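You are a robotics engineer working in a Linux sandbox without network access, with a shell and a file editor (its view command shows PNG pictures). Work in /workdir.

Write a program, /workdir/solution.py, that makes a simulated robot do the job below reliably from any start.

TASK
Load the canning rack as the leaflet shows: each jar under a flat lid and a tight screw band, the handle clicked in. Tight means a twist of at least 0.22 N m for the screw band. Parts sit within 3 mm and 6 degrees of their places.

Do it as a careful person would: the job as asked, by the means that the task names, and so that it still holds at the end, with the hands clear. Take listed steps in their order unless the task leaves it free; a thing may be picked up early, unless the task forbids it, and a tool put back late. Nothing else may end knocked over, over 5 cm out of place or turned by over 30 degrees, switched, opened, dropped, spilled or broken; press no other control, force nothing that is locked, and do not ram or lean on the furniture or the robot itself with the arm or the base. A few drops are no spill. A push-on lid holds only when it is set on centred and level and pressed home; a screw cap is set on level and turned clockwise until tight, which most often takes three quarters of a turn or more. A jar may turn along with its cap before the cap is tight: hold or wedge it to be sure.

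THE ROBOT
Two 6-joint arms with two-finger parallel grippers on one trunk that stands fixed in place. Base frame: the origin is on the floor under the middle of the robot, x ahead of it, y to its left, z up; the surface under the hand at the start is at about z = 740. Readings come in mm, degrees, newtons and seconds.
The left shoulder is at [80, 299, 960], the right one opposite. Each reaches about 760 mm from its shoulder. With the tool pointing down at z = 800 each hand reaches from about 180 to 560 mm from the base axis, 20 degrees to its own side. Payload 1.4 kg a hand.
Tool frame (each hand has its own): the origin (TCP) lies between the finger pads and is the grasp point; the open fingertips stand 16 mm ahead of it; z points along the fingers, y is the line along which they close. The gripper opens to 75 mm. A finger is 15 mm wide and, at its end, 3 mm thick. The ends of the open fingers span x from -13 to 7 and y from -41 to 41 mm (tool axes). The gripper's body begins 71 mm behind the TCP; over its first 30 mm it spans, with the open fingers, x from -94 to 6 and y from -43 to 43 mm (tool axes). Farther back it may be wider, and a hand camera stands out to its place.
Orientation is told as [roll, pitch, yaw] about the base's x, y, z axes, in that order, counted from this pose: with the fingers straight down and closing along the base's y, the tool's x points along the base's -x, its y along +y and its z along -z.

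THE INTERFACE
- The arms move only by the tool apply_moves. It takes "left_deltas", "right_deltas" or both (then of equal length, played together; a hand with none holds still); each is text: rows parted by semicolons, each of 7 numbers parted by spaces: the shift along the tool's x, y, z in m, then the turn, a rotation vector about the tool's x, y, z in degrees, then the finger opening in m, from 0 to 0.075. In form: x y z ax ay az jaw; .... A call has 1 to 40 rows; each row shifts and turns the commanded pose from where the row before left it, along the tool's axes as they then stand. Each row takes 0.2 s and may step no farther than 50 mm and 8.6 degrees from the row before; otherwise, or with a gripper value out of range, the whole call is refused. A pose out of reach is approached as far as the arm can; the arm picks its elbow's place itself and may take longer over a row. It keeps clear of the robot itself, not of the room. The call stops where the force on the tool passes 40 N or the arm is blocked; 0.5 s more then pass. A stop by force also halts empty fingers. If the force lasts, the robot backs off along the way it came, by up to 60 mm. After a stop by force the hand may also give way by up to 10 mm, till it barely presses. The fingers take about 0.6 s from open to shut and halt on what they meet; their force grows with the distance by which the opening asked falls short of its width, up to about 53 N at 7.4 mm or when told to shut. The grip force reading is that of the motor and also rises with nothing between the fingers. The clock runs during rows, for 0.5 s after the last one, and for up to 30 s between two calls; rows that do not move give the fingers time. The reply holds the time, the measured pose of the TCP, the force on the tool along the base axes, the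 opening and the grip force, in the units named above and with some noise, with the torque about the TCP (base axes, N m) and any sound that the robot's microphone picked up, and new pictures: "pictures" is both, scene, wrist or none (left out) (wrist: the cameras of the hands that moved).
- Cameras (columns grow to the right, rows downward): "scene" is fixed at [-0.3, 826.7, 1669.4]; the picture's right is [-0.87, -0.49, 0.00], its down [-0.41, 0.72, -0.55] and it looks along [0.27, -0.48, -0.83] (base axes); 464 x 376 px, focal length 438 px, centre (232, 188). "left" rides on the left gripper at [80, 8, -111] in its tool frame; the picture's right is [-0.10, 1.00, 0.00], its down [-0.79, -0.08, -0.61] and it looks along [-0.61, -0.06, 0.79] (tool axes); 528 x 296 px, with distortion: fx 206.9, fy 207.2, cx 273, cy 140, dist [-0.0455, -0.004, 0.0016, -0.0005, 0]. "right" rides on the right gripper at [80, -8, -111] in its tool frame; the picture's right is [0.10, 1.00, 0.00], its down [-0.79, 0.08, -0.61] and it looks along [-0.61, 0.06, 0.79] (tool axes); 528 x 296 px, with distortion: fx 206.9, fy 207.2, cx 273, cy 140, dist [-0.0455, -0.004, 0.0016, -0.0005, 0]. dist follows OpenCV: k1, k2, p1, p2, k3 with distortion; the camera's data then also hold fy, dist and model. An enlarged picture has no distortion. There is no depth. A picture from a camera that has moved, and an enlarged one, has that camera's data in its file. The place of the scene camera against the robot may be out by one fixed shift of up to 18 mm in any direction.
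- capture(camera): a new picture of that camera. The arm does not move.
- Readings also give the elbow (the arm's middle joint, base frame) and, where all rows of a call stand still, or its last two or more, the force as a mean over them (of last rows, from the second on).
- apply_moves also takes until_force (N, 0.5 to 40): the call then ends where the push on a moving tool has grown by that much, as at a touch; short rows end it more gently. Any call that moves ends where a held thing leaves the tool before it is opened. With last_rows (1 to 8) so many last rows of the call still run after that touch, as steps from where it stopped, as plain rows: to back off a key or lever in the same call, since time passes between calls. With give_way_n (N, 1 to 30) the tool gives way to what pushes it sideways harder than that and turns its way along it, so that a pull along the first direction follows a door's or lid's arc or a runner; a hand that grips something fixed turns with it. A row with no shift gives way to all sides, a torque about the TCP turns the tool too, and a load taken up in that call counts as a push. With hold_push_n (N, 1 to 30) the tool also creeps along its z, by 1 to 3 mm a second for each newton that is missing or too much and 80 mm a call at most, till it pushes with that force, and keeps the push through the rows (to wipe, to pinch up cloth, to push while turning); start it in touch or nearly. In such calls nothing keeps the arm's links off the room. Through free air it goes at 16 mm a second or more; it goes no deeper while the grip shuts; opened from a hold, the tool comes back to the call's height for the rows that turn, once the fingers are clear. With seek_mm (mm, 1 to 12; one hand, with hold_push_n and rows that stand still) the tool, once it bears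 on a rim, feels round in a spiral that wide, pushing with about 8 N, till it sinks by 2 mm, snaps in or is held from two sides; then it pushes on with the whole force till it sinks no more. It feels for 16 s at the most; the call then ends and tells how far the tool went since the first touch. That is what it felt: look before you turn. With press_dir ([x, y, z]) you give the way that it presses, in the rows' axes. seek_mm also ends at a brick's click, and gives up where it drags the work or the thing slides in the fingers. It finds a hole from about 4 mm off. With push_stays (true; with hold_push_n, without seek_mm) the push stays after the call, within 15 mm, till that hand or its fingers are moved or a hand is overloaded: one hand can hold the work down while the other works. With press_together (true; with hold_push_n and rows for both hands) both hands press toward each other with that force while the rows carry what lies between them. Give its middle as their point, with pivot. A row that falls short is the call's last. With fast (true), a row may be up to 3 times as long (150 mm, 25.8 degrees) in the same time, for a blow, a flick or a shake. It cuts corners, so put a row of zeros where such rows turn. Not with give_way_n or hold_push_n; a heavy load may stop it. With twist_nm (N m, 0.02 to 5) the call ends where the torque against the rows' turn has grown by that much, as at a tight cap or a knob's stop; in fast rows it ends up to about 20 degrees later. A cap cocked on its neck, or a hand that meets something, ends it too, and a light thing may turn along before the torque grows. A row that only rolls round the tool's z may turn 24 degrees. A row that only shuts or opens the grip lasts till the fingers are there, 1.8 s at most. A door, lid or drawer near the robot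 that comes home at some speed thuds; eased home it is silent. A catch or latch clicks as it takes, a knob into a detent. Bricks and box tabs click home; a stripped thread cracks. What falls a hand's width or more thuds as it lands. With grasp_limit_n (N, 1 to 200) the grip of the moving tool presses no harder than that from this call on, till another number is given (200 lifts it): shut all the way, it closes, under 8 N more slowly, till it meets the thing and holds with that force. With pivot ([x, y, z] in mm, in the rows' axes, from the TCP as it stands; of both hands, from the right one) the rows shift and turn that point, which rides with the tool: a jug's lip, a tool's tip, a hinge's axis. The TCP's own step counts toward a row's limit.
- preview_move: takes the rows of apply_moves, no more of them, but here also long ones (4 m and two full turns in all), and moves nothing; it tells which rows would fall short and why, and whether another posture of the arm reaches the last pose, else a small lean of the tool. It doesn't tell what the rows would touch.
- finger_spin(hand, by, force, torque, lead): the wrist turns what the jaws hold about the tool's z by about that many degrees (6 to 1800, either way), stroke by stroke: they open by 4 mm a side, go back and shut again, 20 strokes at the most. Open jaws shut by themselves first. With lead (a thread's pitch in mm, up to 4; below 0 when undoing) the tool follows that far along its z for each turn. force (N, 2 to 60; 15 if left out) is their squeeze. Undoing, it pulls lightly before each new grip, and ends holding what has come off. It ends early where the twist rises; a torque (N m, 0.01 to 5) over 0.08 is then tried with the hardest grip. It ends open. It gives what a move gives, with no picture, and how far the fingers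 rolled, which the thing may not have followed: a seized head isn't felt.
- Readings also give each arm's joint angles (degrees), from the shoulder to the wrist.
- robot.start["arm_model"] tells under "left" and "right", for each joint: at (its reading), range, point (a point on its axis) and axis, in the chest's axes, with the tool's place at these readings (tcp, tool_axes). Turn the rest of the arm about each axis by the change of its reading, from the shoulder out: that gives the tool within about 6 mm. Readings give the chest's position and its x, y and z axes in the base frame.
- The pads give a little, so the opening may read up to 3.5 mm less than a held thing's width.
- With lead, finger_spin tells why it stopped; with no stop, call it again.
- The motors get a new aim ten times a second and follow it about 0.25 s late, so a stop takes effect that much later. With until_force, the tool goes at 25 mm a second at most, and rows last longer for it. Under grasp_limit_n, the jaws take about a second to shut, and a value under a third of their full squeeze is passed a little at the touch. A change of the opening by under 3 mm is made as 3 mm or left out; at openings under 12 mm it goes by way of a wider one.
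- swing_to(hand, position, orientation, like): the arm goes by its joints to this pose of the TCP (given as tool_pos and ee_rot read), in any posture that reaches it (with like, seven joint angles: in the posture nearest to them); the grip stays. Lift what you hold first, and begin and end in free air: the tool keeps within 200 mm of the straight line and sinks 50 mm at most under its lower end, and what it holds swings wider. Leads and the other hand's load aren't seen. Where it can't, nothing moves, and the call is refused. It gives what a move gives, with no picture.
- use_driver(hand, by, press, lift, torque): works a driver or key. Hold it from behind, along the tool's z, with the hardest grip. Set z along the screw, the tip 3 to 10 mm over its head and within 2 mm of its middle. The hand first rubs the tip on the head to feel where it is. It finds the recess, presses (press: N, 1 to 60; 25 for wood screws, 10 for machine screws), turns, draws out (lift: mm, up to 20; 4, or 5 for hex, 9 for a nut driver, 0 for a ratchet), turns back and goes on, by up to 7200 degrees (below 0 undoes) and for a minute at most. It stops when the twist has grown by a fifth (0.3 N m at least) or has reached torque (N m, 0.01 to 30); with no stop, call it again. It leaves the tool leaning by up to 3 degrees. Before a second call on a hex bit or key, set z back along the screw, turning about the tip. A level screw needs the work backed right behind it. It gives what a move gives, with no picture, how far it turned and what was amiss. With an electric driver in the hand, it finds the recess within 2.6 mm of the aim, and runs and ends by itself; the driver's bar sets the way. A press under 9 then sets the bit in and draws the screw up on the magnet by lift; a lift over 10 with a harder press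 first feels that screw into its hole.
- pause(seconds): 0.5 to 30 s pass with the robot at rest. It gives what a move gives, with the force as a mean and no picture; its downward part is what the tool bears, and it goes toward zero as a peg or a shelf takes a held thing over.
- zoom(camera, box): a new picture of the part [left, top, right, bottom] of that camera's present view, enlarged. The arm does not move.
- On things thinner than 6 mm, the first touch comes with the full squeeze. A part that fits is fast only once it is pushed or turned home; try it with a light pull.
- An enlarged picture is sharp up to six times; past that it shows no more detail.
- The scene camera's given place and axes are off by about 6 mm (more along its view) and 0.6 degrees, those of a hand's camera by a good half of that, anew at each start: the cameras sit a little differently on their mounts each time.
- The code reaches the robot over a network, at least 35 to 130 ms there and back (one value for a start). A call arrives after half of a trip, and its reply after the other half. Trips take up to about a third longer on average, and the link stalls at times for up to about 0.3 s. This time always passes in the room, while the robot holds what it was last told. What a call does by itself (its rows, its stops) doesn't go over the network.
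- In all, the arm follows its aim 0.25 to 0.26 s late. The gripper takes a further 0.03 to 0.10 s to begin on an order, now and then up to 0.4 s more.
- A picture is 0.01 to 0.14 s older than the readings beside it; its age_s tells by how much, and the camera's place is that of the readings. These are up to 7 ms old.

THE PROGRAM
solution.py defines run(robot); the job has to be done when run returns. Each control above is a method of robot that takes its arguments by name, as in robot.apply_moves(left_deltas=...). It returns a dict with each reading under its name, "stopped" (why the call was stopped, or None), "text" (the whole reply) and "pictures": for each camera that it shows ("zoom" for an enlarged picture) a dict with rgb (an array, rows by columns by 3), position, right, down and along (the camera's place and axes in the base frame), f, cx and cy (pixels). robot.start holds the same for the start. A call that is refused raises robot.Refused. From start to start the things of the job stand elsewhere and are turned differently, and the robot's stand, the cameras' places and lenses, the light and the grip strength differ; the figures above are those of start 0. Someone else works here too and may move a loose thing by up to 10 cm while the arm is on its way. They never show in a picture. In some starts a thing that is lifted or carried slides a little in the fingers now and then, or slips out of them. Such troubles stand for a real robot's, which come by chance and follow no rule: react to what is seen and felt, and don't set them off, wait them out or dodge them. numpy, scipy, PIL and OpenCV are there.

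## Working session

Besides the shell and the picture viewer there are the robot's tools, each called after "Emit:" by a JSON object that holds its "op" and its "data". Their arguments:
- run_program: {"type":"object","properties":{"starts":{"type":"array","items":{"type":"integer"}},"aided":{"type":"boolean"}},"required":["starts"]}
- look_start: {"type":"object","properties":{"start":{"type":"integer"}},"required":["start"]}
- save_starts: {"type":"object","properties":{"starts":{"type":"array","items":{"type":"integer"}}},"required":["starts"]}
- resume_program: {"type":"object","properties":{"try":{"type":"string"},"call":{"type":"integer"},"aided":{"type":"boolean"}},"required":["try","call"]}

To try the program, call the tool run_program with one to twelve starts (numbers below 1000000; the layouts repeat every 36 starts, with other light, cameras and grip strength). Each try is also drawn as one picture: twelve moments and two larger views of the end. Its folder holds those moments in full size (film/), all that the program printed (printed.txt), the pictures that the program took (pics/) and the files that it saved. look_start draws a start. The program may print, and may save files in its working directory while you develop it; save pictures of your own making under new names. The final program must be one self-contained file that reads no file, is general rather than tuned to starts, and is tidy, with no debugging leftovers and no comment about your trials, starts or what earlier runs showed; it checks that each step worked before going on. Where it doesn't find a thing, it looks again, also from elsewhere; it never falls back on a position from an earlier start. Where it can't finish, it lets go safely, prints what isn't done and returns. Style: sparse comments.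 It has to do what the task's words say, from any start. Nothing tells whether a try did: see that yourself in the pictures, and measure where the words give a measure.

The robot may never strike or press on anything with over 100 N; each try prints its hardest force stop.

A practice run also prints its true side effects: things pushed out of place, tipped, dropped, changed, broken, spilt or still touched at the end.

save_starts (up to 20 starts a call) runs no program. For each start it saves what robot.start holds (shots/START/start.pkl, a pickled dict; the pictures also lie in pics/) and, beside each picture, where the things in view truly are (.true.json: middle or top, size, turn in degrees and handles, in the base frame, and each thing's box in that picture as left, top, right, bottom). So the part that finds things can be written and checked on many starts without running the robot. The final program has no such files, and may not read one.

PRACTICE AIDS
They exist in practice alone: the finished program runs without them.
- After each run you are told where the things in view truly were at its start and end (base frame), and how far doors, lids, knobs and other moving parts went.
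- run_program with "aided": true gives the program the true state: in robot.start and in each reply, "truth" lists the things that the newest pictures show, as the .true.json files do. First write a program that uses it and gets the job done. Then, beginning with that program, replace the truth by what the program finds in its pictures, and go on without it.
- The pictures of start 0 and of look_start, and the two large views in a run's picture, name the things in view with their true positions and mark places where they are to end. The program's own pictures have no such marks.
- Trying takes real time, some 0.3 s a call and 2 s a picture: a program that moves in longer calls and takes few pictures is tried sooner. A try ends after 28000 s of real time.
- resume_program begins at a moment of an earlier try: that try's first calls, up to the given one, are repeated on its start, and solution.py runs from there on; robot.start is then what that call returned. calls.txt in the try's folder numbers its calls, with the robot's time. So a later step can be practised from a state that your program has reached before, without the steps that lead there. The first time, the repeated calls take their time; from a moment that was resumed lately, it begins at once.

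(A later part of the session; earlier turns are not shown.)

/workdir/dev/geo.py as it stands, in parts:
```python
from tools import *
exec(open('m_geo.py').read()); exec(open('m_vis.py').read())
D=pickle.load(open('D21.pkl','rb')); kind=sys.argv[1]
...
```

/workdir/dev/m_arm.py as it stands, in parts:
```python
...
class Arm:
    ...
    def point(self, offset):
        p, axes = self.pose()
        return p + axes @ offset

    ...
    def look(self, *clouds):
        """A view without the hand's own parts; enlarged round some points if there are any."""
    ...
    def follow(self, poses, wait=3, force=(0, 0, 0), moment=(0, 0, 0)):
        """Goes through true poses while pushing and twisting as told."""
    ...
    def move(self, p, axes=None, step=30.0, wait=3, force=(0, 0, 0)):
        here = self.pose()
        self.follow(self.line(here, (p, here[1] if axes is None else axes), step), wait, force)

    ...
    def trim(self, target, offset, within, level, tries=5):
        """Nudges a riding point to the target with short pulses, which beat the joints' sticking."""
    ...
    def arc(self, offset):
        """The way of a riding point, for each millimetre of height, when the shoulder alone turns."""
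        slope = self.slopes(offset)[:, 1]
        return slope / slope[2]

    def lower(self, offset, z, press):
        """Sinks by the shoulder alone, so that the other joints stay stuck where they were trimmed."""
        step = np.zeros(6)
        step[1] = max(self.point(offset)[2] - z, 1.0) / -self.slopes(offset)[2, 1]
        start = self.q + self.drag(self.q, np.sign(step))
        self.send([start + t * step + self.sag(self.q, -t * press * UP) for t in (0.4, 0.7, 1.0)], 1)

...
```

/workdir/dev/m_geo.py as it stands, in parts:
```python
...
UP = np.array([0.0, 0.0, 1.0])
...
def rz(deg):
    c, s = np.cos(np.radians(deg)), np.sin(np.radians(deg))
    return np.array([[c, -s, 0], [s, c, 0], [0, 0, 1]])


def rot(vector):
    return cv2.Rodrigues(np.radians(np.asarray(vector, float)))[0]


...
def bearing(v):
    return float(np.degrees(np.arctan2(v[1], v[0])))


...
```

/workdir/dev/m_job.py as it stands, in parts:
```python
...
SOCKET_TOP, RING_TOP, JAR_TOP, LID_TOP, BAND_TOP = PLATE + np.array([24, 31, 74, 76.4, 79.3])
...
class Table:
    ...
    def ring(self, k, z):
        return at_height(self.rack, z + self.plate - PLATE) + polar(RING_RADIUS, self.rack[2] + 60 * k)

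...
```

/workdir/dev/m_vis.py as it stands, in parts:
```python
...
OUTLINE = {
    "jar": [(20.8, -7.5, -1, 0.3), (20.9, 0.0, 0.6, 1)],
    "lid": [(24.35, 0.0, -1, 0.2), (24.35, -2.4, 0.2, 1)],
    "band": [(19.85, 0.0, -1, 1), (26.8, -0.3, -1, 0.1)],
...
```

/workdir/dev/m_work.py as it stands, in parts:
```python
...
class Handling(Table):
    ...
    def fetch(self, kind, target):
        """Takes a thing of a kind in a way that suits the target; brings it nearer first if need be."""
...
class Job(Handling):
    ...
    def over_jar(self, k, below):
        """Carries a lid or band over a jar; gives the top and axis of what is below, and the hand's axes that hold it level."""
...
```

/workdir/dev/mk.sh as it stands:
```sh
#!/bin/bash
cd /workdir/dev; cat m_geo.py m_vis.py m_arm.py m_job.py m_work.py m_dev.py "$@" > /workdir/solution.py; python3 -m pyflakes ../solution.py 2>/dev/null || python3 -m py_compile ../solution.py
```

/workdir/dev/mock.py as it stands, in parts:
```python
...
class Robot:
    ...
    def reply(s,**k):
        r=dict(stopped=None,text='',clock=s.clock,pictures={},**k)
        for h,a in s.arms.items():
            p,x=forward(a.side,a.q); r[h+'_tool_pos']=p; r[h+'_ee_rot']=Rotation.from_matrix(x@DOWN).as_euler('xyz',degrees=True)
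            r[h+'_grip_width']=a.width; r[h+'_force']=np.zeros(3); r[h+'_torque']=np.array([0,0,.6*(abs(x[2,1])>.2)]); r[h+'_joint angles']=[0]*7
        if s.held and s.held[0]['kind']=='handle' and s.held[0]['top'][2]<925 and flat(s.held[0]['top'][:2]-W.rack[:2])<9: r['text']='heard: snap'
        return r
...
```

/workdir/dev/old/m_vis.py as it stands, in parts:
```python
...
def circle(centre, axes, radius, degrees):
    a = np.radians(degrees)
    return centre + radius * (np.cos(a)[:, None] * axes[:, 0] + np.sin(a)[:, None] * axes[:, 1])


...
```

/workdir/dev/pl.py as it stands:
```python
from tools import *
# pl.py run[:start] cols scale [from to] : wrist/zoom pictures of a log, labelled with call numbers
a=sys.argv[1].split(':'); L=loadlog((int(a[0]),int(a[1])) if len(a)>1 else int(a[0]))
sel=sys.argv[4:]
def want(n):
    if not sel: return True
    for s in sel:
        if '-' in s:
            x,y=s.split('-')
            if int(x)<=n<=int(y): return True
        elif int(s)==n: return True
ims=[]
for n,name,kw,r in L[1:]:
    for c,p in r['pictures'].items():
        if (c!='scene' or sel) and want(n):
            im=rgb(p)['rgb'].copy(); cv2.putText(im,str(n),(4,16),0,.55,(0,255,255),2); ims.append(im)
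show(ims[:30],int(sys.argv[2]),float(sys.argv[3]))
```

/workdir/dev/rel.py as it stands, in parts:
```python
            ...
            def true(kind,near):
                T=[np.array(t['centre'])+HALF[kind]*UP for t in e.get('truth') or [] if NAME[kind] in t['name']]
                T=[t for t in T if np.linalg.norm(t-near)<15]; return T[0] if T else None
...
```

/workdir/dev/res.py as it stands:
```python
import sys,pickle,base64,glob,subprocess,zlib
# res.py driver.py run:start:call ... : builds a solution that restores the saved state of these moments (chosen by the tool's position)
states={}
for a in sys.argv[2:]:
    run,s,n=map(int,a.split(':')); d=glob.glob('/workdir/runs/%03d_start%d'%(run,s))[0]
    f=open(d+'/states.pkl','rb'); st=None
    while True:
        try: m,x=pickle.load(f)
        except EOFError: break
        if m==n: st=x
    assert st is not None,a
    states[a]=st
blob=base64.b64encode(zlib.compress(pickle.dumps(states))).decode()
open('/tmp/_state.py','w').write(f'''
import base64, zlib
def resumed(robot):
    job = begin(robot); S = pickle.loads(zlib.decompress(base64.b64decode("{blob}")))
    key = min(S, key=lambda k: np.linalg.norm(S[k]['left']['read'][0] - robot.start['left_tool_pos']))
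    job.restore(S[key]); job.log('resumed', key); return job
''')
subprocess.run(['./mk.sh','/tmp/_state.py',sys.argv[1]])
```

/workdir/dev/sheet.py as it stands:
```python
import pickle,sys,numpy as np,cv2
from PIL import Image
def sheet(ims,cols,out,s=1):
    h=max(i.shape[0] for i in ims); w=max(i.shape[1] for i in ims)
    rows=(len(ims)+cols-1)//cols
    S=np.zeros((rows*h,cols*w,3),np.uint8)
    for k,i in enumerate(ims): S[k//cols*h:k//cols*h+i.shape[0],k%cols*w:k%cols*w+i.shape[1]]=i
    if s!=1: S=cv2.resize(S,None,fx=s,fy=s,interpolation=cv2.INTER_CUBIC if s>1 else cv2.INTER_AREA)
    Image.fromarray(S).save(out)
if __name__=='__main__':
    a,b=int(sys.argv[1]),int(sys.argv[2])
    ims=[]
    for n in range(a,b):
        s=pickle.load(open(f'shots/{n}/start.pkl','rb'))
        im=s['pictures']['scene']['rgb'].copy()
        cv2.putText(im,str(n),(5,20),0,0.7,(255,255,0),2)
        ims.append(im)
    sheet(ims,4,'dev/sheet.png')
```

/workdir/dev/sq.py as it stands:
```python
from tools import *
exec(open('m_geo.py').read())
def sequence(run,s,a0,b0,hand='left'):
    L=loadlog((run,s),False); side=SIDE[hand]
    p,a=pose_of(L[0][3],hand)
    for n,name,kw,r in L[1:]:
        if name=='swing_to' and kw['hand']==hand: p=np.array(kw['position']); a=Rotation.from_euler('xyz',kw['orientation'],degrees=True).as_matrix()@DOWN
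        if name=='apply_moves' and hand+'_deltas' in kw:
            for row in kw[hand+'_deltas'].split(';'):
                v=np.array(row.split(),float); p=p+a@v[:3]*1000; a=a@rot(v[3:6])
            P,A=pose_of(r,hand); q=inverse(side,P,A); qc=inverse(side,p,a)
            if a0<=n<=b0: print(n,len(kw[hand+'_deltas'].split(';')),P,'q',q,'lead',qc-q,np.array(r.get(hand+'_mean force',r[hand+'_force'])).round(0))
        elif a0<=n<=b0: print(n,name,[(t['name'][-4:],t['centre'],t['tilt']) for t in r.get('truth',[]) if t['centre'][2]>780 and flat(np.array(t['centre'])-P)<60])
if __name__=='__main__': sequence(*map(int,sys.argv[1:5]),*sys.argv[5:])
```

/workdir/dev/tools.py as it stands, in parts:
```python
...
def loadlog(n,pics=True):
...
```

View /workdir/dev/sheet.png

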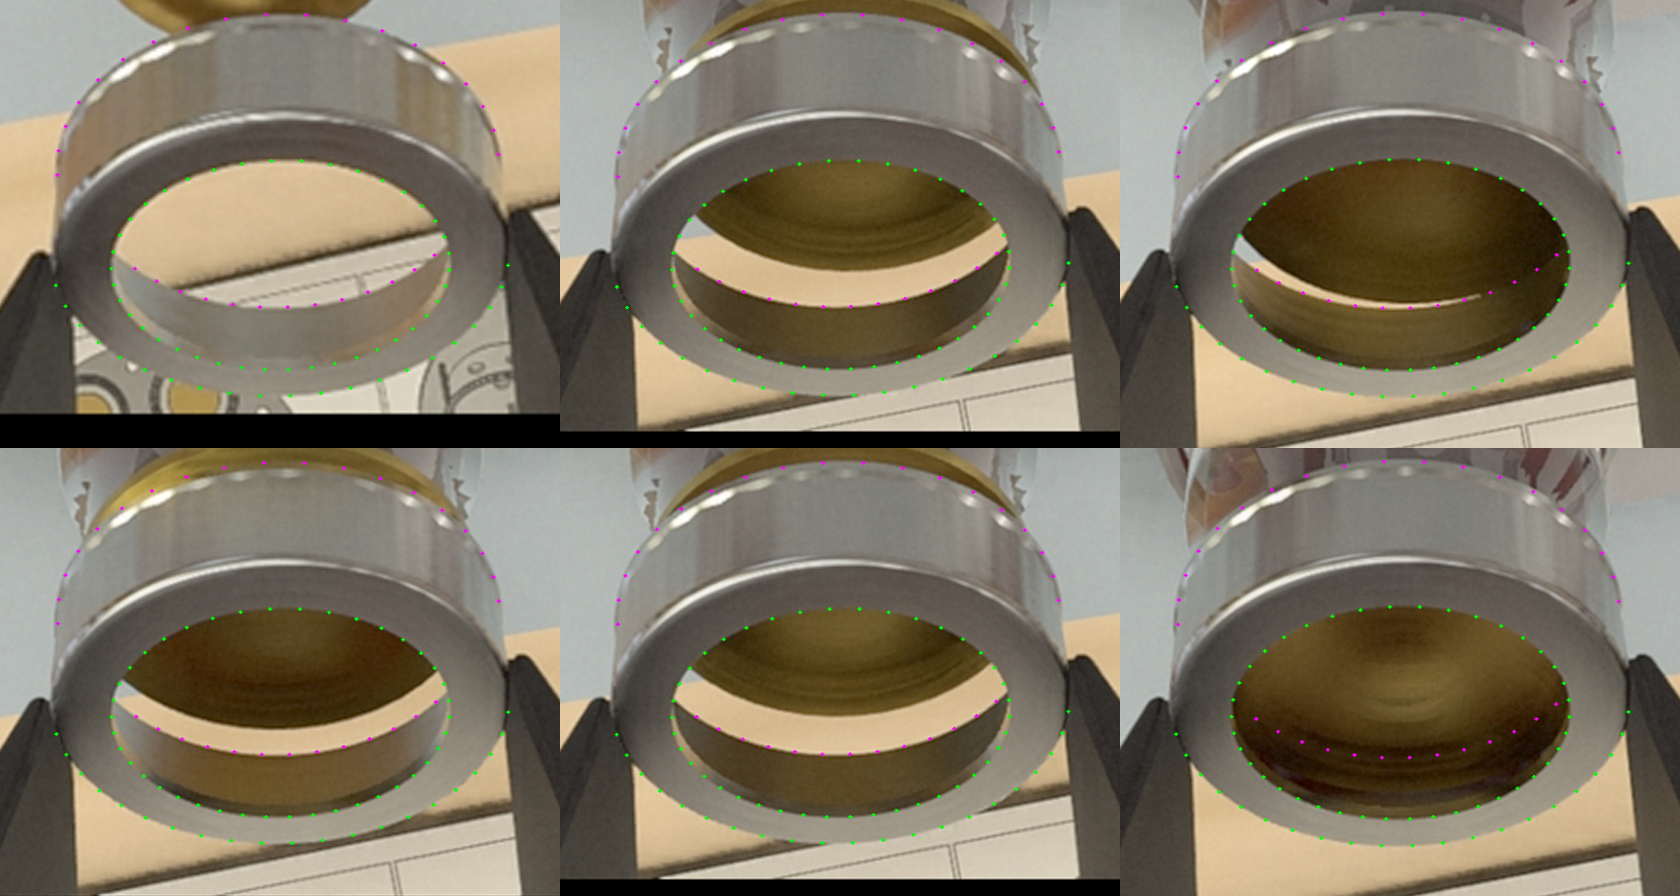

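```bash
cd /workdir/dev; mkdir -p old/s021; cp m_*.py old/s021/; python3 - <<'E'
s=open('m_vis.py').read()
s=s.replace('"jar": [(20.8, -7.5, -1, 0.3), (20.9, 0.0, 0.6, 1)],','"jar": [(20.55, -7.4, -1, 0.2), (20.65, 0.0, 0.6, 1)],')
s=s.replace('"lid": [(24.35, 0.0, -1, 0.2), (24.35, -2.4, 0.2, 1)],','"lid": [(24.2, -0.1, -1, 0.15), (24.2, -2.1, 0.15, 1)],')
open('m_vis.py','w').write(s)
E
cat > x2.py <<'E'
def run(robot):
    job = resumed(robot); arm = job.left; k = 5
    job.fetch("band", job.ring(k, JAR_TOP))
    lid, axis, axes = job.over_jar(k, "lid")
    foot = job.hold.foot; R = rz(bearing(axes[:, 1]) - 90); out = R[:, 0]
    lid = lid + R @ [-1.5, 0.5, 1.7]
    lean = 11
    leaning = rot(lean * np.cross(UP, out)) @ axes
    for dx, dy in [(2,0),(4,0),(6,0),(0,0),(-2,0),(2,2),(2,-2),(2,3.5),(2,-3.5),(4,3),(4,-3),(0,2),(0,-2),(2,0)]:
        d = R @ [dx, dy, 0]
        arm.move(lid + d + 10 * UP - leaning @ foot, leaning, 15.0, 2)
        arm.trim(lid + d + 9 * arm.arc(foot), foot, 0.9, 3.0, 4)
        job.log('over', dx, dy, (arm.point(foot) - lid - 9 * arm.arc(foot) * (arm.point(foot) - lid)[2] / 9) @ R)
        arm.lower(foot, lid[2] - 3, 2.0)
        job.log('  landed', (arm.point(foot) - lid) @ R, arm.reply['left_force'])
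        arm.look(lid + circle(36, 22), lid + circle(36, -4))
        arm.follow([(lid + R @ [s, dy, -4] - leaning @ foot, leaning) for s in (dx - 2, dx - 4, dx - 6)], 1, -2.5 * UP - 0.8 * out)
        job.log('  drawn', (arm.point(foot) - lid) @ R, arm.reply['left_force'], job.true('jelly', lid), job.true('flat', lid))
        arm.look(lid + circle(36, 22), lid + circle(36, -4))
        arm.move(lid + R @ [1.5, 0, 0] - leaning @ foot, leaning, 3.0, 0)
        arm.move(lid + R @ [2, 0, 12] - leaning @ foot, leaning, 4.0, 1)
        j = job.true('jelly', lid)
        if j:
            seen = np.array([j[0], j[1], 0.]); first = locals().get('first', seen); lid = lid + seen - first; first = seen
E
python3 res.py x2.py 21:0:282
```

```text
(no output)
```

Emit:
{"op": "resume_program", "data": {"try": "021_start0", "call": 282, "aided": true}}

```text
start 0: the program ran to its end; ended at 594 s after 148 calls; force stops 0; side effects: rack band is still touched; picture: runs/023_start0/film.png
truly, at the start (base frame, mm): canning rack middle [404.0, 290.0, 759.0], turned -88.0 degrees; filled jelly jar middle [262.0, 701.0, 787.0], turned 49.0 degrees; flat jar lid middle [268.0, 80.0, 770.0], turned 180.0 degrees; filled jelly jar middle [273.0, 593.0, 787.0], turned -125.0 degrees; flat jar lid middle [268.0, -10.0, 770.0], turned 180.0 degrees; filled jelly jar middle [295.0, 499.0, 787.0], turned -10.0 degrees; flat jar lid middle [268.0, -100.0, 770.0], turned 180.0 degrees; filled jelly jar middle [403.0, 739.0, 787.0], turned 65.0 degrees; flat jar lid middle [352.0, 80.0, 770.0], turned 180.0 degrees; filled jelly jar middle [418.0, 625.0, 787.0], turned -91.0 degrees; flat jar lid middle [352.0, -10.0, 770.0], turned 180.0 degrees; filled jelly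 jar middle [380.0, 511.0, 787.0], turned 75.0 degrees; flat jar lid middle [352.0, -100.0, 770.0], turned 180.0 degrees; screw band middle [436.0, 80.0, 757.0], turned -180.0 degrees; screw band middle [357.0, 28.0, 757.0], turned 122.0 degrees; screw band middle [393.0, -95.0, 757.0], turned -131.0 degrees
truly, at the end (base frame, mm): canning rack middle [404.0, 290.0, 759.0], turned -88.0 degrees; filled jelly jar middle [409.0, 206.0, 784.0], turned -13.0 degrees; flat jar lid middle [330.0, 330.0, 821.0], turned -127.0 degrees; filled jelly jar middle [333.0, 246.0, 784.0], turned 169.0 degrees; flat jar lid middle [400.0, 377.0, 821.0], turned -112.0 degrees; filled jelly jar middle [330.0, 330.0, 784.0], turned -47.0 degrees; flat jar lid middle [476.0, 337.0, 821.0], turned -115.0 degrees; filled jelly jar middle [477.0, 250.0, 784.0], turned 6.0 degrees; flat jar lid middle [333.0, 246.0, 821.0], turned -140.0 degrees; filled jelly jar middle [476.0, 337.0, 784.0], turned -130.0 degrees; flat jar lid middle [409.0, 206.0, 821.0], turned -118.0 degrees; filled jelly jar middle [400.0, 377.0, 784.0], turned 49.0 degrees; flat jar lid middle [476.0, 250.0, 821.0], turned -178.0 degrees; screw band middle [436.0, 80.0, 757.0], turned -180.0 degrees; screw band middle [357.0, 28.0, 757.0], turned 122.0 degrees; screw band middle [393.0, -95.0, 757.0], turned -131.0 degrees
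```

```bash
cd /workdir/dev; cut -c1-140 ../runs/023_start0/notes.txt | grep -v travel | tail -46
```

```text
14 454s at [0.49 -0.03 1.14]
15 455s width 53.70
18 460s hold [-0.3 -0.0 8.0] [1.9 -0.0 4.4] 0.90 [-0.26 -0.21 0.00]
18 460s target lid [482.4 251.3 822.2] [1.9 1.2 -0.5] 0.98 [-0.10 -0.64 0.00]
20 463s over 2 0 [2.3 0.5 0.0]
21 465s   landed [0.6 -0.0 -3.3] (-0.90 -0.30 3.10)
23 466s   drawn [-2.3 0.4 -3.4] (3.50 -1.20 2.20) (481 251 784 7 0) (481 251 821 -178 0)
28 471s over 4 0 [4.5 0.2 0.0]
29 473s   landed [4.1 -0.4 -1.4] (-1.30 1.10 2.30)
31 474s   drawn [-4.7 0.4 -3.7] (2.70 -0.30 1.80) (480 251 784 7 0) (480 251 821 -178 2)
36 479s over 6 0 [6.3 -0.4 0.0]
37 481s   landed [5.5 0.0 -1.0] (-0.60 -0.60 2.30)
39 482s   drawn [3.4 1.2 -1.3] (3.10 -1.10 2.80) (478 252 784 7 0) (478 251 821 -168 1)
44 487s over 0 0 [-0.50 0.50 0.00]
45 489s   landed [-1.8 0.5 -3.1] (-1.40 0.40 0.40)
47 490s   drawn [-2.6 -0.2 -4.4] (3.80 0.50 2.00) (477 251 784 7 0) (478 251 821 -173 0)
54 498s over -2 0 [-2.5 0.4 0.0]
55 500s   landed [-2.2 -0.5 -2.3] (-0.70 -0.70 0.50)
57 501s   drawn [-2.6 0.4 -4.4] (4.20 -1.10 0.80) (477 251 784 7 0) (476 252 821 -173 0)
64 509s over 2 2 [1.38 1.45 0.00]
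65 511s   landed [0.1 2.5 -2.7] (-0.60 0.50 1.60)
67 512s   drawn [-2.2 0.9 -4.4] (1.60 0.00 1.10) (477 251 784 7 0) (478 253 821 -175 2)
72 517s over 2 -2 [1.6 -2.0 0.0]
73 519s   landed [1.0 -1.7 -0.6] (-2.10 -0.10 3.80)
75 520s   drawn [-2.6 -1.2 -4.5] (3.80 0.40 1.60) (477 251 784 7 0) (477 252 822 -175 4)
81 527s over 2 3.50 [2.4 3.5 0.0]
82 528s   landed [2.8 2.9 1.6] (-2.10 1.00 3.30)
84 530s   drawn [-0.6 2.7 1.1] (3.70 -1.10 3.80) (477 251 784 6 0) (477 250 823 -174 7)
90 536s over 2 -3.50 [1.4 -4.0 0.0]
91 537s   landed [2.6 -3.9 3.3] (-2.10 0.90 3.80)
93 539s   drawn [-2.2 -3.3 2.7] (2.50 -0.40 4.10) (477 251 784 6 0) (478 245 826 -179 9)
98 544s over 4 3 [4.4 2.3 0.0]
99 546s   landed [4.1 1.7 -0.3] (-1.00 0.40 3.90)
101 547s   drawn [2.0 2.5 -0.4] (3.00 -1.20 3.20) (477 251 784 6 0) (476 251 822 -178 4)
108 554s over 4 -3 [3.5 -3.1 0.0]
109 556s   landed [3.2 -1.8 -0.1] (-2.50 0.40 2.70)
111 557s   drawn [-2.8 -2.3 -4.7] (3.00 -0.40 2.20) (477 251 784 6 0) (477 252 822 176 4)
119 566s over 0 2 [-0.0 1.6 0.0]
120 568s   landed [0.5 1.6 1.2] (-1.40 -0.20 3.80)
122 569s   drawn [-3.1 0.2 -4.8] (3.60 -0.70 1.90) (477 250 784 6 0) (476 250 823 -168 7)
130 578s over 0 -2 [-0.7 -3.2 0.0]
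131 579s   landed [-0.6 -2.0 -0.5] (-3.30 0.50 3.20)
133 581s   drawn [-3.1 -0.8 -2.1] (3.20 -0.80 2.10) (477 250 784 6 0) (476 250 822 -173 4)
140 589s over 2 0 [1.7 0.1 0.0]
141 590s   landed [0.6 -0.3 -1.8] (0.70 -0.30 2.20)
143 592s   drawn [-3.3 0.1 -4.8] (3.70 -0.10 1.30) (477 250 784 6 0) (477 251 821 -174 0)
```

```bash
cd /workdir/dev; for s in 0 1 2 4 6 7 9 12 13 17; do echo "== $s"; grep -E "pick .* lid|lid at|lid off|TROUBLE|review|put down lid" ../runs/021_start$s/notes.txt | awk '/band/{exit} {print}' | sed -E 's/ [0-9]+s / /; s/pick (left|right) lid \[([0-9.-]+) ([0-9.-]+) ([0-9.]+)\] \([^ ]+ [^ ]+ ([0-9-]+)\)/|\1 t\5 (\2,\3)/; s/lid at /at /; s/lid off/off/' | tr '\n' ' ' | sed 's/[0-9]* |/\n/g' | cut -c1-230; echo; done
```

```text
== 0

left t10 (355.2,-102.2) 172 at 2.74 [0.33 0.52 0.65] 175 off ([-0.2 0.6 3.4] 0.14) 
left t10 (271.3,-102.6) 192 at 3.99 [1.2 0.5 3.9] 195 off ([-2.6 0.7 3.2] 0.65) 
left t10 (356.1,-10.8) 208 at 4.60 [2.0 0.3 4.0] 212 at 4.60 [0.03 0.17 0.62] 215 off ([0.3 -0.3 3.6] 1.93) 
left t10 (271.2,-11.2) 229 at 4.02 [1.8 0.6 4.3] 235 at 4.02 [0.40 0.29 1.18] 238 off ([-3.0 1.1 3.7] 0.63) 
left t10 (355.1,80.2) 256 at 3.80 [-0.2 1.6 2.4] 262 at 3.80 [0.0 -0.1 1.6] 265 off ([0.3 2.7 3.4] 0.94) 
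left t10 (269.7,78.1) 279 at 2.23 [0.16 0.12 0.59] 282 off ([-0.4 0.2 3.8] 2.09) 

== 1

left t25 (403.0,-154.2) 217 at 4.17 [1.0 -1.0 2.9] 219 at 4.17 [-0.2 -1.5 -0.3] 227 at 4.17 [1.48 -1.00 0.52] 230 off ([-3.8 -0.2 2.0] 0.16) 
left t10 (319.1,-155.4) 250 at -14.65 [-0.3 1.0 -3.0] 253 off ([8.2 -1.3 4.4] 8.24) 
left t10 (534.6,196.7) 264 TROUBLE the lid sat askew on its jar 276 at 3.00 [10.2 -1.0 0.6] 284 at 3.00 [-1.2 0.4 2.7] 287 off ([-3.5 1.6 3.1] 1.38) 
left t10 (403.7,-63.5) 308 at 11.78 [-1.6 -0.5 -4.5] 311 at 11.78 [-1.2 -0.9 -3.1] 315 at 11.78 [-0.5 0.6 -2.7] 318 off ([-0.1 0.8 2.5] 0.98) 
left t10 (319.0,-63.8) 330 at 2.85 [0.8 -0.4 3.0] 333 off ([-0.5 -0.7 2.6] 1.92) 
left t10 (403.9,28.0) 346 at 3.19 [0.28 0.19 -0.04] 349 off ([-0.6 0.8 3.0] 2.26) 
left t10 (319.1,26.5) 365 at 1.68 [1.30 -0.94 0.69] 367 at 1.68 [-0.1 0.0 1.9] 370 off ([0.1 0.2 2.8] 1.77) 

== 2

left t30 (449.3,-151.4) 211 at 3.17 [1.11 0.04 0.97] 214 off ([1.8 2.0 1.2] 0.29) 
left t30 (450.6,-61.0) 226 at 4.13 [-0.1 0.3 -1.8] 229 off ([0.4 0.6 2.5] 0.31) 
left t20 (451.3,29.2) 241 at 3.82 [1.8 -0.3 2.6] 245 at 3.82 [-0.15 -1.29 0.13] 248 off ([-0.1 -5.8 4.8] 7.97) 
left t25 (590.7,162.5) 261 TROUBLE the fingers missed the lid 
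left t10 (366.7,27.5) 279 at 4.63 [4.2 0.1 3.3] 287 at 4.63 [1.19 0.44 -0.19] 290 off ([-0.6 2.4 3.7] 0.47) 
left t10 (365.8,-62.2) 310 at 3.79 [0.56 0.68 -0.60] 313 off ([0.5 0.2 3.7] 1.56) 
left t20 (367.0,-151.3) 355 at 6.09 [0.9 -0.1 2.1] 358 off ([-0.5 1.9 2.7] 0.26) 389 review 5 3 3 

== 4

left t30 (402.2,-205.3) 203 TROUBLE the fingers missed the lid 
left t30 (397.1,-209.5) 216 TROUBLE the fingers missed the lid 
left t34 (397.3,-209.3) 238 at 4.39 [1.3 -1.3 3.7] 246 at 4.39 [-0.17 -0.83 0.42] 249 off ([-0.1 -2.1 1.8] 0.14) 
left t20 (317.7,-204.8) 259 TROUBLE the fingers missed the lid 
left t15 (402.2,-114.6) 278 at 4.37 [2.0 -1.0 3.5] 284 at 4.37 [0.10 -0.06 0.18] 287 off ([-1.2 -2.1 2.4] 0.36) 
left t10 (317.5,-114.1) 303 at 4.37 [0.5 -1.4 3.5] 305 at 4.37 [-0.60 -0.75 0.10] 308 off ([0.2 -1.2 2.3] 1.79) 
left t10 (402.6,-22.9) 325 at 4.00 [1.1 -0.6 3.6] 328 off ([0.6 -0.9 3.1] 1.84) 
left t10 (317.7,-24.7) 347 at 4.82 [0.5 -1.4 1.7] 355 at 4.82 [-2.8 0.1 -3.3] 360 at 4.82 [1.1 -1.1 3.2] 363 off ([-0.3 -1.5 1.5] 1.63) 417 TROUBLE no lid could be brought within reach 473 TROUBLE no lid could be brought within re

== 6

left t30 (405.9,-204.6) 175 at 4.37 [0.2 -0.4 2.2] 178 off ([-3.3 1.7 1.5] 0.34) 
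left t15 (405.9,-112.3) 189 TROUBLE the fingers missed the lid 
left t15 (404.9,-113.2) 208 at 4.60 [0.4 -0.6 3.2] 211 off ([-2.0 -4.1 4.3] 4.91) 
left t10 (557.0,212.7) 218 TROUBLE the lid sat askew on its jar 230 at 3.86 [-1.6 0.3 2.7] 236 at 3.86 [-2.3 0.3 -3.0] 244 at 3.86 [2.5 -0.7 3.3] 247 off ([4.0 -3.9 4.7] 7.94) 
left t10 (560.8,210.2) 259 TROUBLE the lid sat askew on its jar 271 at 2.46 [0.1 0.4 2.5] 274 off ([1.3 -0.1 3.5] 0.38) 
left t10 (320.2,-113.6) 294 at 4.33 [0.3 -0.8 2.3] 297 off ([-3.1 2.1 2.1] 0.30) 
left t10 (403.7,-23.4) 313 at 4.03 [0.5 -0.6 2.1] 316 off ([-1.7 -3.9 4.6] 5.24) 
left t10 (489.7,265.0) 323 TROUBLE the lid sat askew on its jar 335 at 6.43 [2.0 0.0 4.4] 340 at 6.43 [0.2 -0.7 1.6] 343 off ([-1.7 -12.9 5.9] 0.46) 
left t10 (319.9,-22.8) 364 at 3.27 [0.4 -0.4 2.4] 367 off ([-2.1 2.4 1.9] 0.71) 
left t20 (319.6,-203.4) 409 at 4.43 [-0.46 0.91 1.13] 412 off ([-1.6 0.5 2.3] 0.57) 513 review 0 3 0 

== 7

left t30 (446.5,-154.8) 174 at 13.77 [-1.0 -0.6 -3.7] 177 off ([-0.6 -0.8 2.9] 0.08) 
left t20 (362.3,-153.3) 196 at 4.65 [-2.4 -0.8 0.1] 200 at 4.65 [-0.46 -0.01 0.11] 203 off ([-0.1 0.7 3.2] 0.24) 
left t15 (447.8,-63.9) 217 at 5.12 [-1.45 -0.94 0.12] 223 at 5.12 [-2.1 0.3 -0.4] 231 at 5.12 [-0.33 -0.13 0.87] 234 off ([-0.6 0.2 3.7] 0.28) 
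left t10 (449.3,26.5) 248 at 3.59 [1.7 -0.0 4.2] 251 at 3.59 [-0.51 -0.87 1.19] 254 off ([-1.6 -3.9 5.7] 8.44) 
left t10 (493.4,160.5) 263 TROUBLE the lid sat askew on its jar 275 at 3.03 [-0.2 -0.1 3.5] 278 off ([-2.0 -3.7 2.6] 1.84) 
left t10 (363.7,-63.7) 293 at 3.51 [0.29 0.26 0.74] 296 off ([0.0 0.0 3.5] 1.04) 
left t10 (364.6,26.4) 309 at 4.83 [1.8 0.2 3.5] 317 at 4.83 [-0.04 -0.17 0.65] 320 off ([-0.4 -0.1 3.1] 0.88) 

== 9

left t25 (387.5,-152.4) 172 at 2.97 [1.06 -0.12 1.30] 175 off ([0.1 -0.9 2.9] 0.21) 
left t10 (302.7,-147.0) 186 at 2.90 [1.3 -0.7 5.2] 192 at 2.90 [0.6 0.2 2.0] 195 off ([-0.7 1.9 3.3] 0.83) 
left t10 (393.4,-61.6) 216 at 4.13 [-0.31 -1.11 0.54] 219 off ([0.1 0.8 3.6] 1.94) 
left t10 (309.6,-56.1) 240 at 6.15 [-1.41 -0.39 -1.14] 248 at 6.15 [-1.03 -0.70 -0.53] 251 off ([-0.7 -0.3 3.6] 0.69) 
left t10 (398.0,28.0) 262 at 2.22 [1.8 -1.0 4.3] 268 at 2.22 [0.29 -0.85 0.55] 271 off ([-0.1 0.1 3.2] 0.95) 
left t10 (315.4,33.9) 286 at 4.44 [0.34 0.35 0.58] 289 off ([0.1 0.1 4.8] 2.12) 321 review 5 3 3 

== 12

left t38 (460.4,-204.2) 180 at 6.79 [-0.03 0.29 -0.66] 183 off ([-6.4 -0.3 4.6] 6.12) 
left t10 (552.5,210.8) 189 TROUBLE the lid sat askew on its jar 205 TROUBLE the rack is not to be seen 207 TROUBLE no room to put the lid down 209 TROUBLE no room to put the lid down 211 TROUBLE no room to put the lid down 213 TRO

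== 13

left t25 (351.6,-202.8) 171 at 0.64 [0.6 -0.9 2.9] 174 off ([-1.9 -3.2 3.0] 0.14) 
left t10 (352.3,-111.6) 187 at 3.56 [0.9 -1.2 4.4] 192 at 3.56 [0.42 -0.23 1.35] 195 off ([-2.8 1.2 3.6] 0.52) 
left t10 (266.6,-112.1) 212 at 1.41 [0.7 -0.9 1.8] 215 off ([0.4 -1.3 3.2] 0.47) 
left t10 (351.6,-21.8) 231 at 3.73 [1.0 -2.3 4.0] 234 at 3.73 [0.25 -1.17 0.72] 237 off ([-2.6 -0.0 2.7] 1.42) 
left t10 (266.3,-22.7) 252 at 1.28 [1.9 -0.5 4.1] 256 at 1.28 [-0.03 -0.87 0.93] 259 off ([-0.7 0.1 2.5] 0.93) 
left t15 (266.9,-201.8) 278 at 3.31 [1.4 -1.0 2.0] 286 at 3.31 [-2.9 -1.3 -0.4] 294 at 3.31 [-1.9 -1.7 -1.2] 297 off ([-2.0 -1.3 3.4] 2.30) 330 review 5 3 0 

== 17
94 TROUBLE the left arm stopped: stopped in row 4 (left hand): the held thing left the tool; the commanded pose is now the measured one 172 TROUBLE the left arm stopped: stopped in row 4 (left hand): the held thing left the tool; 
left t10 (321.7,-103.4) 216 at 4.23 [1.9 -0.2 4.2] 219 at 4.23 [0.9 0.0 1.8] 222 off ([0.2 -0.8 3.3] 0.18) 
left t10 (323.6,-12.4) 235 at 4.00 [-0.53 -0.05 0.59] 238 off ([-0.9 -0.4 3.7] 0.29) 
left t10 (238.2,-12.6) 252 at 3.23 [0.66 -1.26 0.98] 255 at 3.23 [-0.38 0.30 -0.55] 258 off ([-1.2 -0.3 2.6] 0.38) 
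left t10 (324.9,77.3) 270 at 3.50 [2.4 0.5 4.9] 273 at 3.50 [0.87 -0.64 1.23] 276 off ([-0.1 -0.0 4.0] 0.91) 
left t10 (240.6,77.5) 288 at 2.26 [0.68 -0.70 1.30] 291 off ([-0.1 -0.4 3.0] 1.02) 
left t10 (236.3,-102.5) 307 at 3.29 [0.8 0.4 1.8] 310 off ([0.4 -0.3 4.8] 2.05) 353 review 5 3 0 
```

```bash
cd /workdir/dev; cat > tr.py <<'E'
from tools import *
# tr.py run start kinds [from to]: changes in the truth of things in the rack area
run,s=map(int,sys.argv[1:3]); kinds=sys.argv[3].split(','); a,b=(map(int,sys.argv[4:6]) if len(sys.argv)>4 else (0,99999))
L=loadlog((run,s),False); last=[]
for n,name,kw,r in L:
    if not r.get('pictures'): continue
    new=[]
    for t in r.get('truth') or []:
        if not any(k in t['name'] for k in kinds): continue
        key=(t['name'],np.array(t['centre']),t['tilt'])
        same=[q for q in last if q[0]==key[0] and np.abs(q[1]-key[1]).max()<1.5 and abs(q[2]-key[2])<2]
        if not same:
            last=[q for q in last if not (q[0]==key[0] and np.linalg.norm(q[1]-key[1])<20)]+[key]
            if n>0 and key[1][2]<845: new.append('%s(%d %d %d t%d)'%(t['name'].split()[-1][0],*key[1],key[2]))
    if new and a<=n<=b: print(n,' '.join(new),end=' | ')
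print()
E
python3 tr.py 21 2 lid,jelly 195 400; echo; python3 tr.py 21 6 lid,jelly 165 420; echo;  python3 tr.py 21 4 lid 190 280; echo; python3 tr.py 21 1 lid,jelly 230 320; grep -E "^(20[0-9]|21[0-9]|25[0-9]) " ../runs/021_start4/notes.txt | grep -v travel | cut -c1-150
```

```text
214 l(658 224 821 t0) | 229 l(649 306 821 t0) | 248 l(590 165 823 t7) | 290 l(572 341 821 t0) | 313 l(512 206 821 t0) | 358 l(503 291 821 t0) | 384 l(667 222 823 t0) | 

178 j(542 134 784 t0) l(541 134 821 t0) | 211 j(555 218 784 t0) l(555 212 822 t5) | 222 j(555 214 784 t0) | 247 j(555 217 784 t0) l(559 210 823 t8) | 263 j(553 216 784 t0) | 274 j(555 215 784 t0) l(554 216 821 t0) | 297 j(463 102 784 t0) l(463 102 821 t0) | 316 l(488 264 822 t6) | 327 j(489 267 784 t0) | 343 l(487 254 823 t0) j(488 269 784 t0) | 367 l(397 155 821 t0) j(398 155 784 t0) | 412 l(410 238 821 t0) | 

207 l(396 -205 770 t0) | 249 l(495 163 821 t0) | 263 l(329 -152 752 t0) | 

230 j(534 282 784 t0) l(533 283 821 t0) | 253 l(531 198 823 t8) | 287 j(519 201 784 t0) l(520 201 821 t0) | 318 l(466 337 821 t0) | 
202 311s at [0.4 -1.8 5.0]
203 312s width 0.00
203 312s TROUBLE the fingers missed the lid
205 314s == 5 (1 1 1 1 1 1)
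207 316s locate lid [397.1 -209.5 774.8] 0.93 1.72 True
207 316s pick left lid [397.1 -209.5 774.8] (20.00 -55.90 30)
215 326s at [3.8 -3.9 9.3]
216 327s width 0.00
216 327s TROUBLE the fingers missed the lid
218 330s == 5 (1 1 1 1 1 1)
251 374s locate lid [317.7 -204.8 776.2] 0.95 1.77 True
251 374s pick left lid [317.7 -204.8 776.2] (10.00 -62.82 20)
258 383s at [0.30 -0.88 0.12]
259 384s width 0.00
259 384s TROUBLE the fingers missed the lid
```

```bash
cd /workdir/dev; python3 sq.py 22 0 6 16 | cut -c1-150; python3 sq.py 21 4 192 216 | cut -c1-150; grep -h " at \[" ../runs/021_start*/notes.txt | grep -v "lid at" | sed 's/.*\[//; s/\]//' | awk '{z=$3<0?-$3:$3; h=sqrt($1*$1+$2*$2); n++; if(z>3)a++; if(h>2.5)b++} END{print n,a,b}'; python3 pl.py 21:4 3 0.9 192 207 251 263;cp sheet.png s1.png; python3 pl.py 22:0 2 0.9 4 6
```

```text
6 zoom []
7 3 [548.1   2.8 791.1] q [31.48 72.87 32.45 53.52 94.07 13.67] lead [ 0.73  0.74  4.67 -2.91 -0.36  1.08] [1. 0. 1.]
8 4 [550.9   1.1 785.9] q [31.46 72.85 33.82 51.31 93.99 13.66] lead [ 0.76  0.15  5.21 -3.48 -0.27  1.12] [-1.  1.  0.]
9 4 [547.5   2.7 778. ] q [31.49 72.95 35.27 50.59 93.97 13.68] lead [ 0.7  -1.8   3.79 -2.77 -0.25  1.11] [ 3. -2. -0.]
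10 3 [547.9   1.6 778.9] q [31.4  72.86 35.28 50.43 93.38 13.58] lead [ 0.34  0.37  2.07 -1.15 -0.68  0.59] [-4.  2. -0.]
11 3 [547.8   1.7 778. ] q [31.39 73.06 35.07 50.53 93.35 13.58] lead [ 0.26  0.4   2.28 -1.22 -0.87  0.48] [-4.  2. -0.]
12 3 [548.3   2.5 777.2] q [31.29 73.34 34.67 50.75 93.33 13.58] lead [ 0.36  0.24  2.5  -1.34 -0.87  0.47] [ 1. -1. -0.]
13 3 [546.3   2.3 772.7] q [31.24 74.05 34.17 51.12 92.76 13.6 ] lead [ 0.3  -0.28  2.63 -1.53 -0.56  0.46] [-2.  2. -1.]
14 3 [545.8   2.9 780.6] q [31.24 72.52 35.49 51.04 92.83 13.57] lead [ 0.26  1.53  0.87 -1.09 -0.73  0.51] [ 0. -0.  1.]
15 1 [545.9   3.1 780.3] q [31.21 72.52 35.56 50.97 92.82 13.55] lead [ 0.28  1.53  0.8  -1.03 -0.73  0.53] [-1.  0. -0.]
16 4 [545.9   3.5 811.8] q [31.18 70.73 32.05 55.87 92.84 13.58] lead [ 0.13 -1.05 -0.41  0.87 -0.79  0.37] [-1. -1. -2.]
192 3 [ 404.1 -201.4  814.7] q [55.41 77.59 19.58 53.41 89.89  1.4 ] lead [-0.13 -1.    4.82 -2.55 -0.   -0.01] [-0. -0.  0.]
193 3 [ 403.3 -198.6  804.9] q [55.39 78.46 19.75 53.39 90.16  1.4 ] lead [ 0.01  0.41 -0.13  0.44  0.09 -0.  ] [-0.  1.  1.]
194 3 [ 396.8 -192.   786.9] q [55.55 80.88 18.15 55.37 90.17  1.4 ] lead [-0.16 -1.92  1.63 -1.62 -0.01  0.  ] [ 1. -1. -1.]
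195 3 [ 398.3 -192.5  790.2] q [55.63 80.67 17.92 55.42 90.82  1.47] lead [-0.08 -0.75  0.27 -0.55 -0.16 -0.07] [ 0. -1. -1.]
196 3 [ 399.9 -195.1  794.5] q [55.63 81.03 16.44 55.75 90.73  1.45] lead [ 0.01 -1.01  1.53 -0.77  0.08  0.02] [ 0. -1. -0.]
197 3 [ 401.6 -199.   792.3] q [55.28 76.17 27.29 48.01 89.2   1.48] lead [-0.56 -3.57  4.58 -2.99 -0.64  0.2 ] [ 2. -3. -1.]
198 3 [ 398.5 -194.   785.1] q [55.46 76.46 27.9  48.63 89.95  1.48] lead [-0.18 -0.07 -0.6  -0.35 -0.11 -0.  ] [-1.  2.  0.]
199 3 [ 401.2 -196.8  791.2] q [55.49 75.54 28.71 47.55 90.25  1.4 ] lead [-0.03  0.75 -0.79  0.54  0.14  0.08] [-1.  2.  0.]
200 3 [ 399.7 -196.1  788.5] q [55.57 76.07 28.1  48.13 90.27  1.48] lead [-0.08 -0.21  0.62 -0.58 -0.03 -0.08] [-2.  3. -1.]
201 3 [ 400.8 -196.4  790.2] q [55.58 75.45 29.09 47.37 90.54  1.39] lead [-0.01  0.62 -0.98  0.53  0.09  0.08] [ 2. -1. -1.]
202 3 [ 401.3 -197.8  792.3] q [55.62 75.98 27.6  48.13 90.57  1.42] lead [-0.04 -0.29  1.5  -0.76 -0.02 -0.03] [-3.  3. -1.]
203 1 [ 401.3 -198.   793.3] q [55.63 75.41 28.57 47.52 90.58  1.43] lead [-0.05  0.27  0.53 -0.16 -0.04 -0.04] [0. 0. 2.]
204 1 [ 402.2 -198.4  792. ] q [55.64 75.46 28.83 47.02 90.79  1.44] lead [-0.06  0.22  0.27  0.34 -0.24 -0.05] [ 1. -0.  1.]
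205 5 [ 401.8 -192.3  855.6] q [55.31 71.36 22.83 56.21 90.65  1.31] lead [-0.   -4.07  3.15 -0.72 -0.26 -0.19] [ 0.  1. -0.]
206 5 [ 401.7 -197.   848.9] q [55.2  70.58 26.21 52.78 89.31  1.38] lead [-0.53 -1.58  4.18 -2.65 -0.8  -0.07] [ 1. -1.  0.]
207 zoom []
208 5 [ 394.6 -201.3  795.7] q [55.9  76.16 26.41 49.39 89.18  2.03] lead [ 0.36  0.27  1.47 -1.89 -0.26  0.49] [-0.  1.  0.]
209 3 [ 395.1 -203.   797.3] q [55.99 76.26 25.95 49.35 89.34  2.11] lead [ 0.28 -3.22  5.22 -4.06  0.57  0.42] [0. 0. 0.]
210 3 [ 395.4 -203.4  793.4] q [55.99 75.54 28.37 47.34 89.35  2.1 ] lead [ 0.2  -2.5   2.8  -2.06  0.64  0.32] [ 2. -2. -0.]
211 3 [ 397.4 -205.5  795.1] q [56.04 76.77 25.63 48.47 89.69  2.13] lead [-0.05 -0.81  2.75 -1.13 -0.08 -0.03] [-1.  2.  1.]
212 3 [ 397.  -202.   789.4] q [56.03 79.45 21.09 51.64 90.19  2.06] lead [ 0.01 -2.11  4.55 -2.56  0.01  0.07] [-2.  2.  0.]
213 3 [ 395.7 -200.8  783.8] q [56.09 82.78 15.36 54.85 90.28  2.13] lead [-0.06 -3.2   5.75 -2.95 -0.1  -0.07] [-0. -1.  0.]
214 3 [ 392.7 -196.1  775.3] q [56.06 82.77 16.91 54.81 90.21  2.13] lead [ 0.03 -0.39 -1.45  0.27  0.07  0.  ] [ 1. -1. -1.]
215 3 [ 398.7 -204.   795.3] q [55.98 80.72 17.35 53.52 90.13  2.1 ] lead [ 0.07  1.07 -0.4   0.96  0.08  0.03] [-1.  2.  1.]
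216 1 [ 397.7 -202.8  797.7] q [56.   80.55 17.06 54.27 90.13  2.11] lead [ 0.06  1.24 -0.11  0.21  0.09  0.01] [-1.  1.  1.]
151 10 5
```

View /workdir/dev/s1.png

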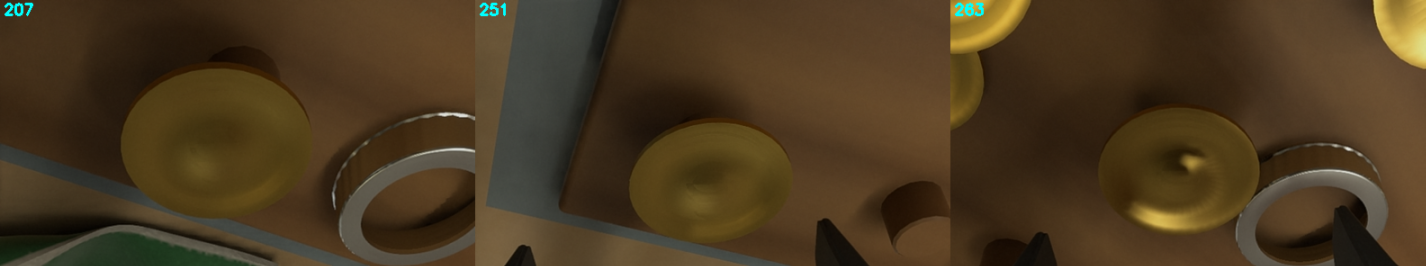

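```bash
cd /workdir/dev; python3 tr.py 21 12 jelly,rack,lid 40 215; grep -v -E "travel|scan|cal " ../runs/021_start12/notes.txt | sed -n 1,200p | awk '$1>=84 && $1<=208' | cut -c1-130 | grep -v -E " width | at \[|pick left" | head -80
```

```text
64 j(555 206 784 t0) | 84 j(529 125 784 t0) | 101 j(498 270 784 t0) | 119 j(446 107 784 t0) | 136 j(414 251 784 t0) | 138 j(397 507 787 t0) | 158 j(386 172 784 t0) | 183 l(549 208 822 t6) | 193 j(571 204 822 t4) | 
84 136s locate jar [532.8 126.9 819.6] 0.94 0.00 True
84 136s == 1 (1 0 0 0 0 1)
86 140s locate jar [388.8 627.0 827.1] 0.89 0.00 True
92 152s hold [-3.9 -0.0 -14.0] [-2.9 -0.1 -14.9] 0.90 [-0.84 -0.05 0.00]
93 152s track 13 [0.3 1.6 -0.3] 746.71
96 156s over ring [1.2 -0.1 9.8]
97 158s in ring [-0.8 -1.0 -13.1]
98 160s down [-0.75 -0.05 0.52]
101 163s locate jar [499.2 271.5 819.6] 0.94 0.00 True
101 163s == 4 (1 1 0 0 0 1)
103 166s locate jar [497.3 418.9 823.5] 0.95 0.00 True
109 177s hold [-3.8 -0.0 -13.6] [-3.3 -0.0 -14.7] 0.93 [-0.57 -0.06 0.00]
110 177s track 10 [0.0 -2.0 0.3] 746.15
114 183s over ring [0.5 0.0 9.0]
115 185s in ring [0.2 0.2 -10.7]
116 187s down [0.57 0.20 0.61]
119 190s locate jar [449.2 106.4 819.8] 0.95 0.00 True
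119 190s == 2 (1 1 0 0 1 1)
121 194s locate jar [390.1 503.0 825.3] 0.94 0.00 True
128 206s hold [-1.7 0.0 -12.1] [-0.9 -0.0 -12.8] 0.80 [-0.34 -0.72 0.00]
129 206s track 11 [0.4 1.9 -0.1] 746.37
131 210s over ring [1.2 -0.7 8.7]
132 212s in ring [-0.0 -0.4 -11.3]
133 214s down [-0.17 -0.72 0.29]
136 217s locate jar [416.3 252.4 819.5] 0.95 0.00 True
136 217s == 3 (1 1 1 0 1 1)
138 220s locate jar [395.2 411.8 824.0] 0.00 0.00 False
142 225s locate jar [393.7 511.5 825.3] 0.93 0.00 True
148 236s hold [-3.7 0.0 -13.3] [-7.2 -0.2 -10.0] 0.65 [-0.85 0.08 -0.00]
149 236s track 6 [-0.5 -1.8 0.0] 746.46
153 242s over ring [0.9 0.2 9.3]
154 244s in ring [2.1 -0.9 -11.9]
155 246s down [0.6 -0.5 -1.6]
158 249s locate jar [388.7 171.1 819.3] 0.92 0.00 True
158 249s == 0 (1 1 1 1 1 1)
160 253s locate lid [460.4 -204.2 774.1] 0.95 2.09 True
174 274s hold [-1.2 -0.0 11.0] [-4.5 -0.2 14.4] 0.88 [-1.08 -0.09 0.00]
174 274s target jar [558.7 209.2 819.5] [3.0 1.4 -1.0] 0.87 [0.00 0.00 0.00]
180 283s lid at 6.79 [-0.03 0.29 -0.66]
183 286s locate lid [552.2 209.0 824.1] 1.00 6.12 True
183 286s lid off ([-6.4 -0.3 4.6] 6.12)
185 289s locate lid [552.5 210.8 823.7] 1.00 5.99 True
189 295s TROUBLE the lid sat askew on its jar
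191 297s == 0 (1 1 1 1 1 1)
193 299s hold [0.8 -0.0 12.3] [0.5 -0.0 11.8] 0.97 [1.0 2.1 -0.0]
193 299s target jar [554.0 209.3 821.0] [-1.6 1.5 0.6] 0.19 [-0.00 -0.00 0.00]
195 302s track 4 [-0.24 0.78 0.31] 746.59
196 302s track 4 [-1.16 1.11 0.11] 748.48
198 305s track 4 [0.68 1.22 -0.04] 746.77
199 305s track 4 [0.28 1.34 -0.31] 746.47
201 310s track 3 [0.12 0.13 0.04] 746.65
202 310s track 3 [-0.24 0.20 0.02] 745.94
204 313s track 0 [0.00 0.00 0.00] 747.00
205 313s track 0 [0.00 0.00 0.00] 747.00
205 313s TROUBLE the rack is not to be seen
207 316s == 0 (1 1 1 1 1 1)
207 316s TROUBLE no room to put the lid down
```

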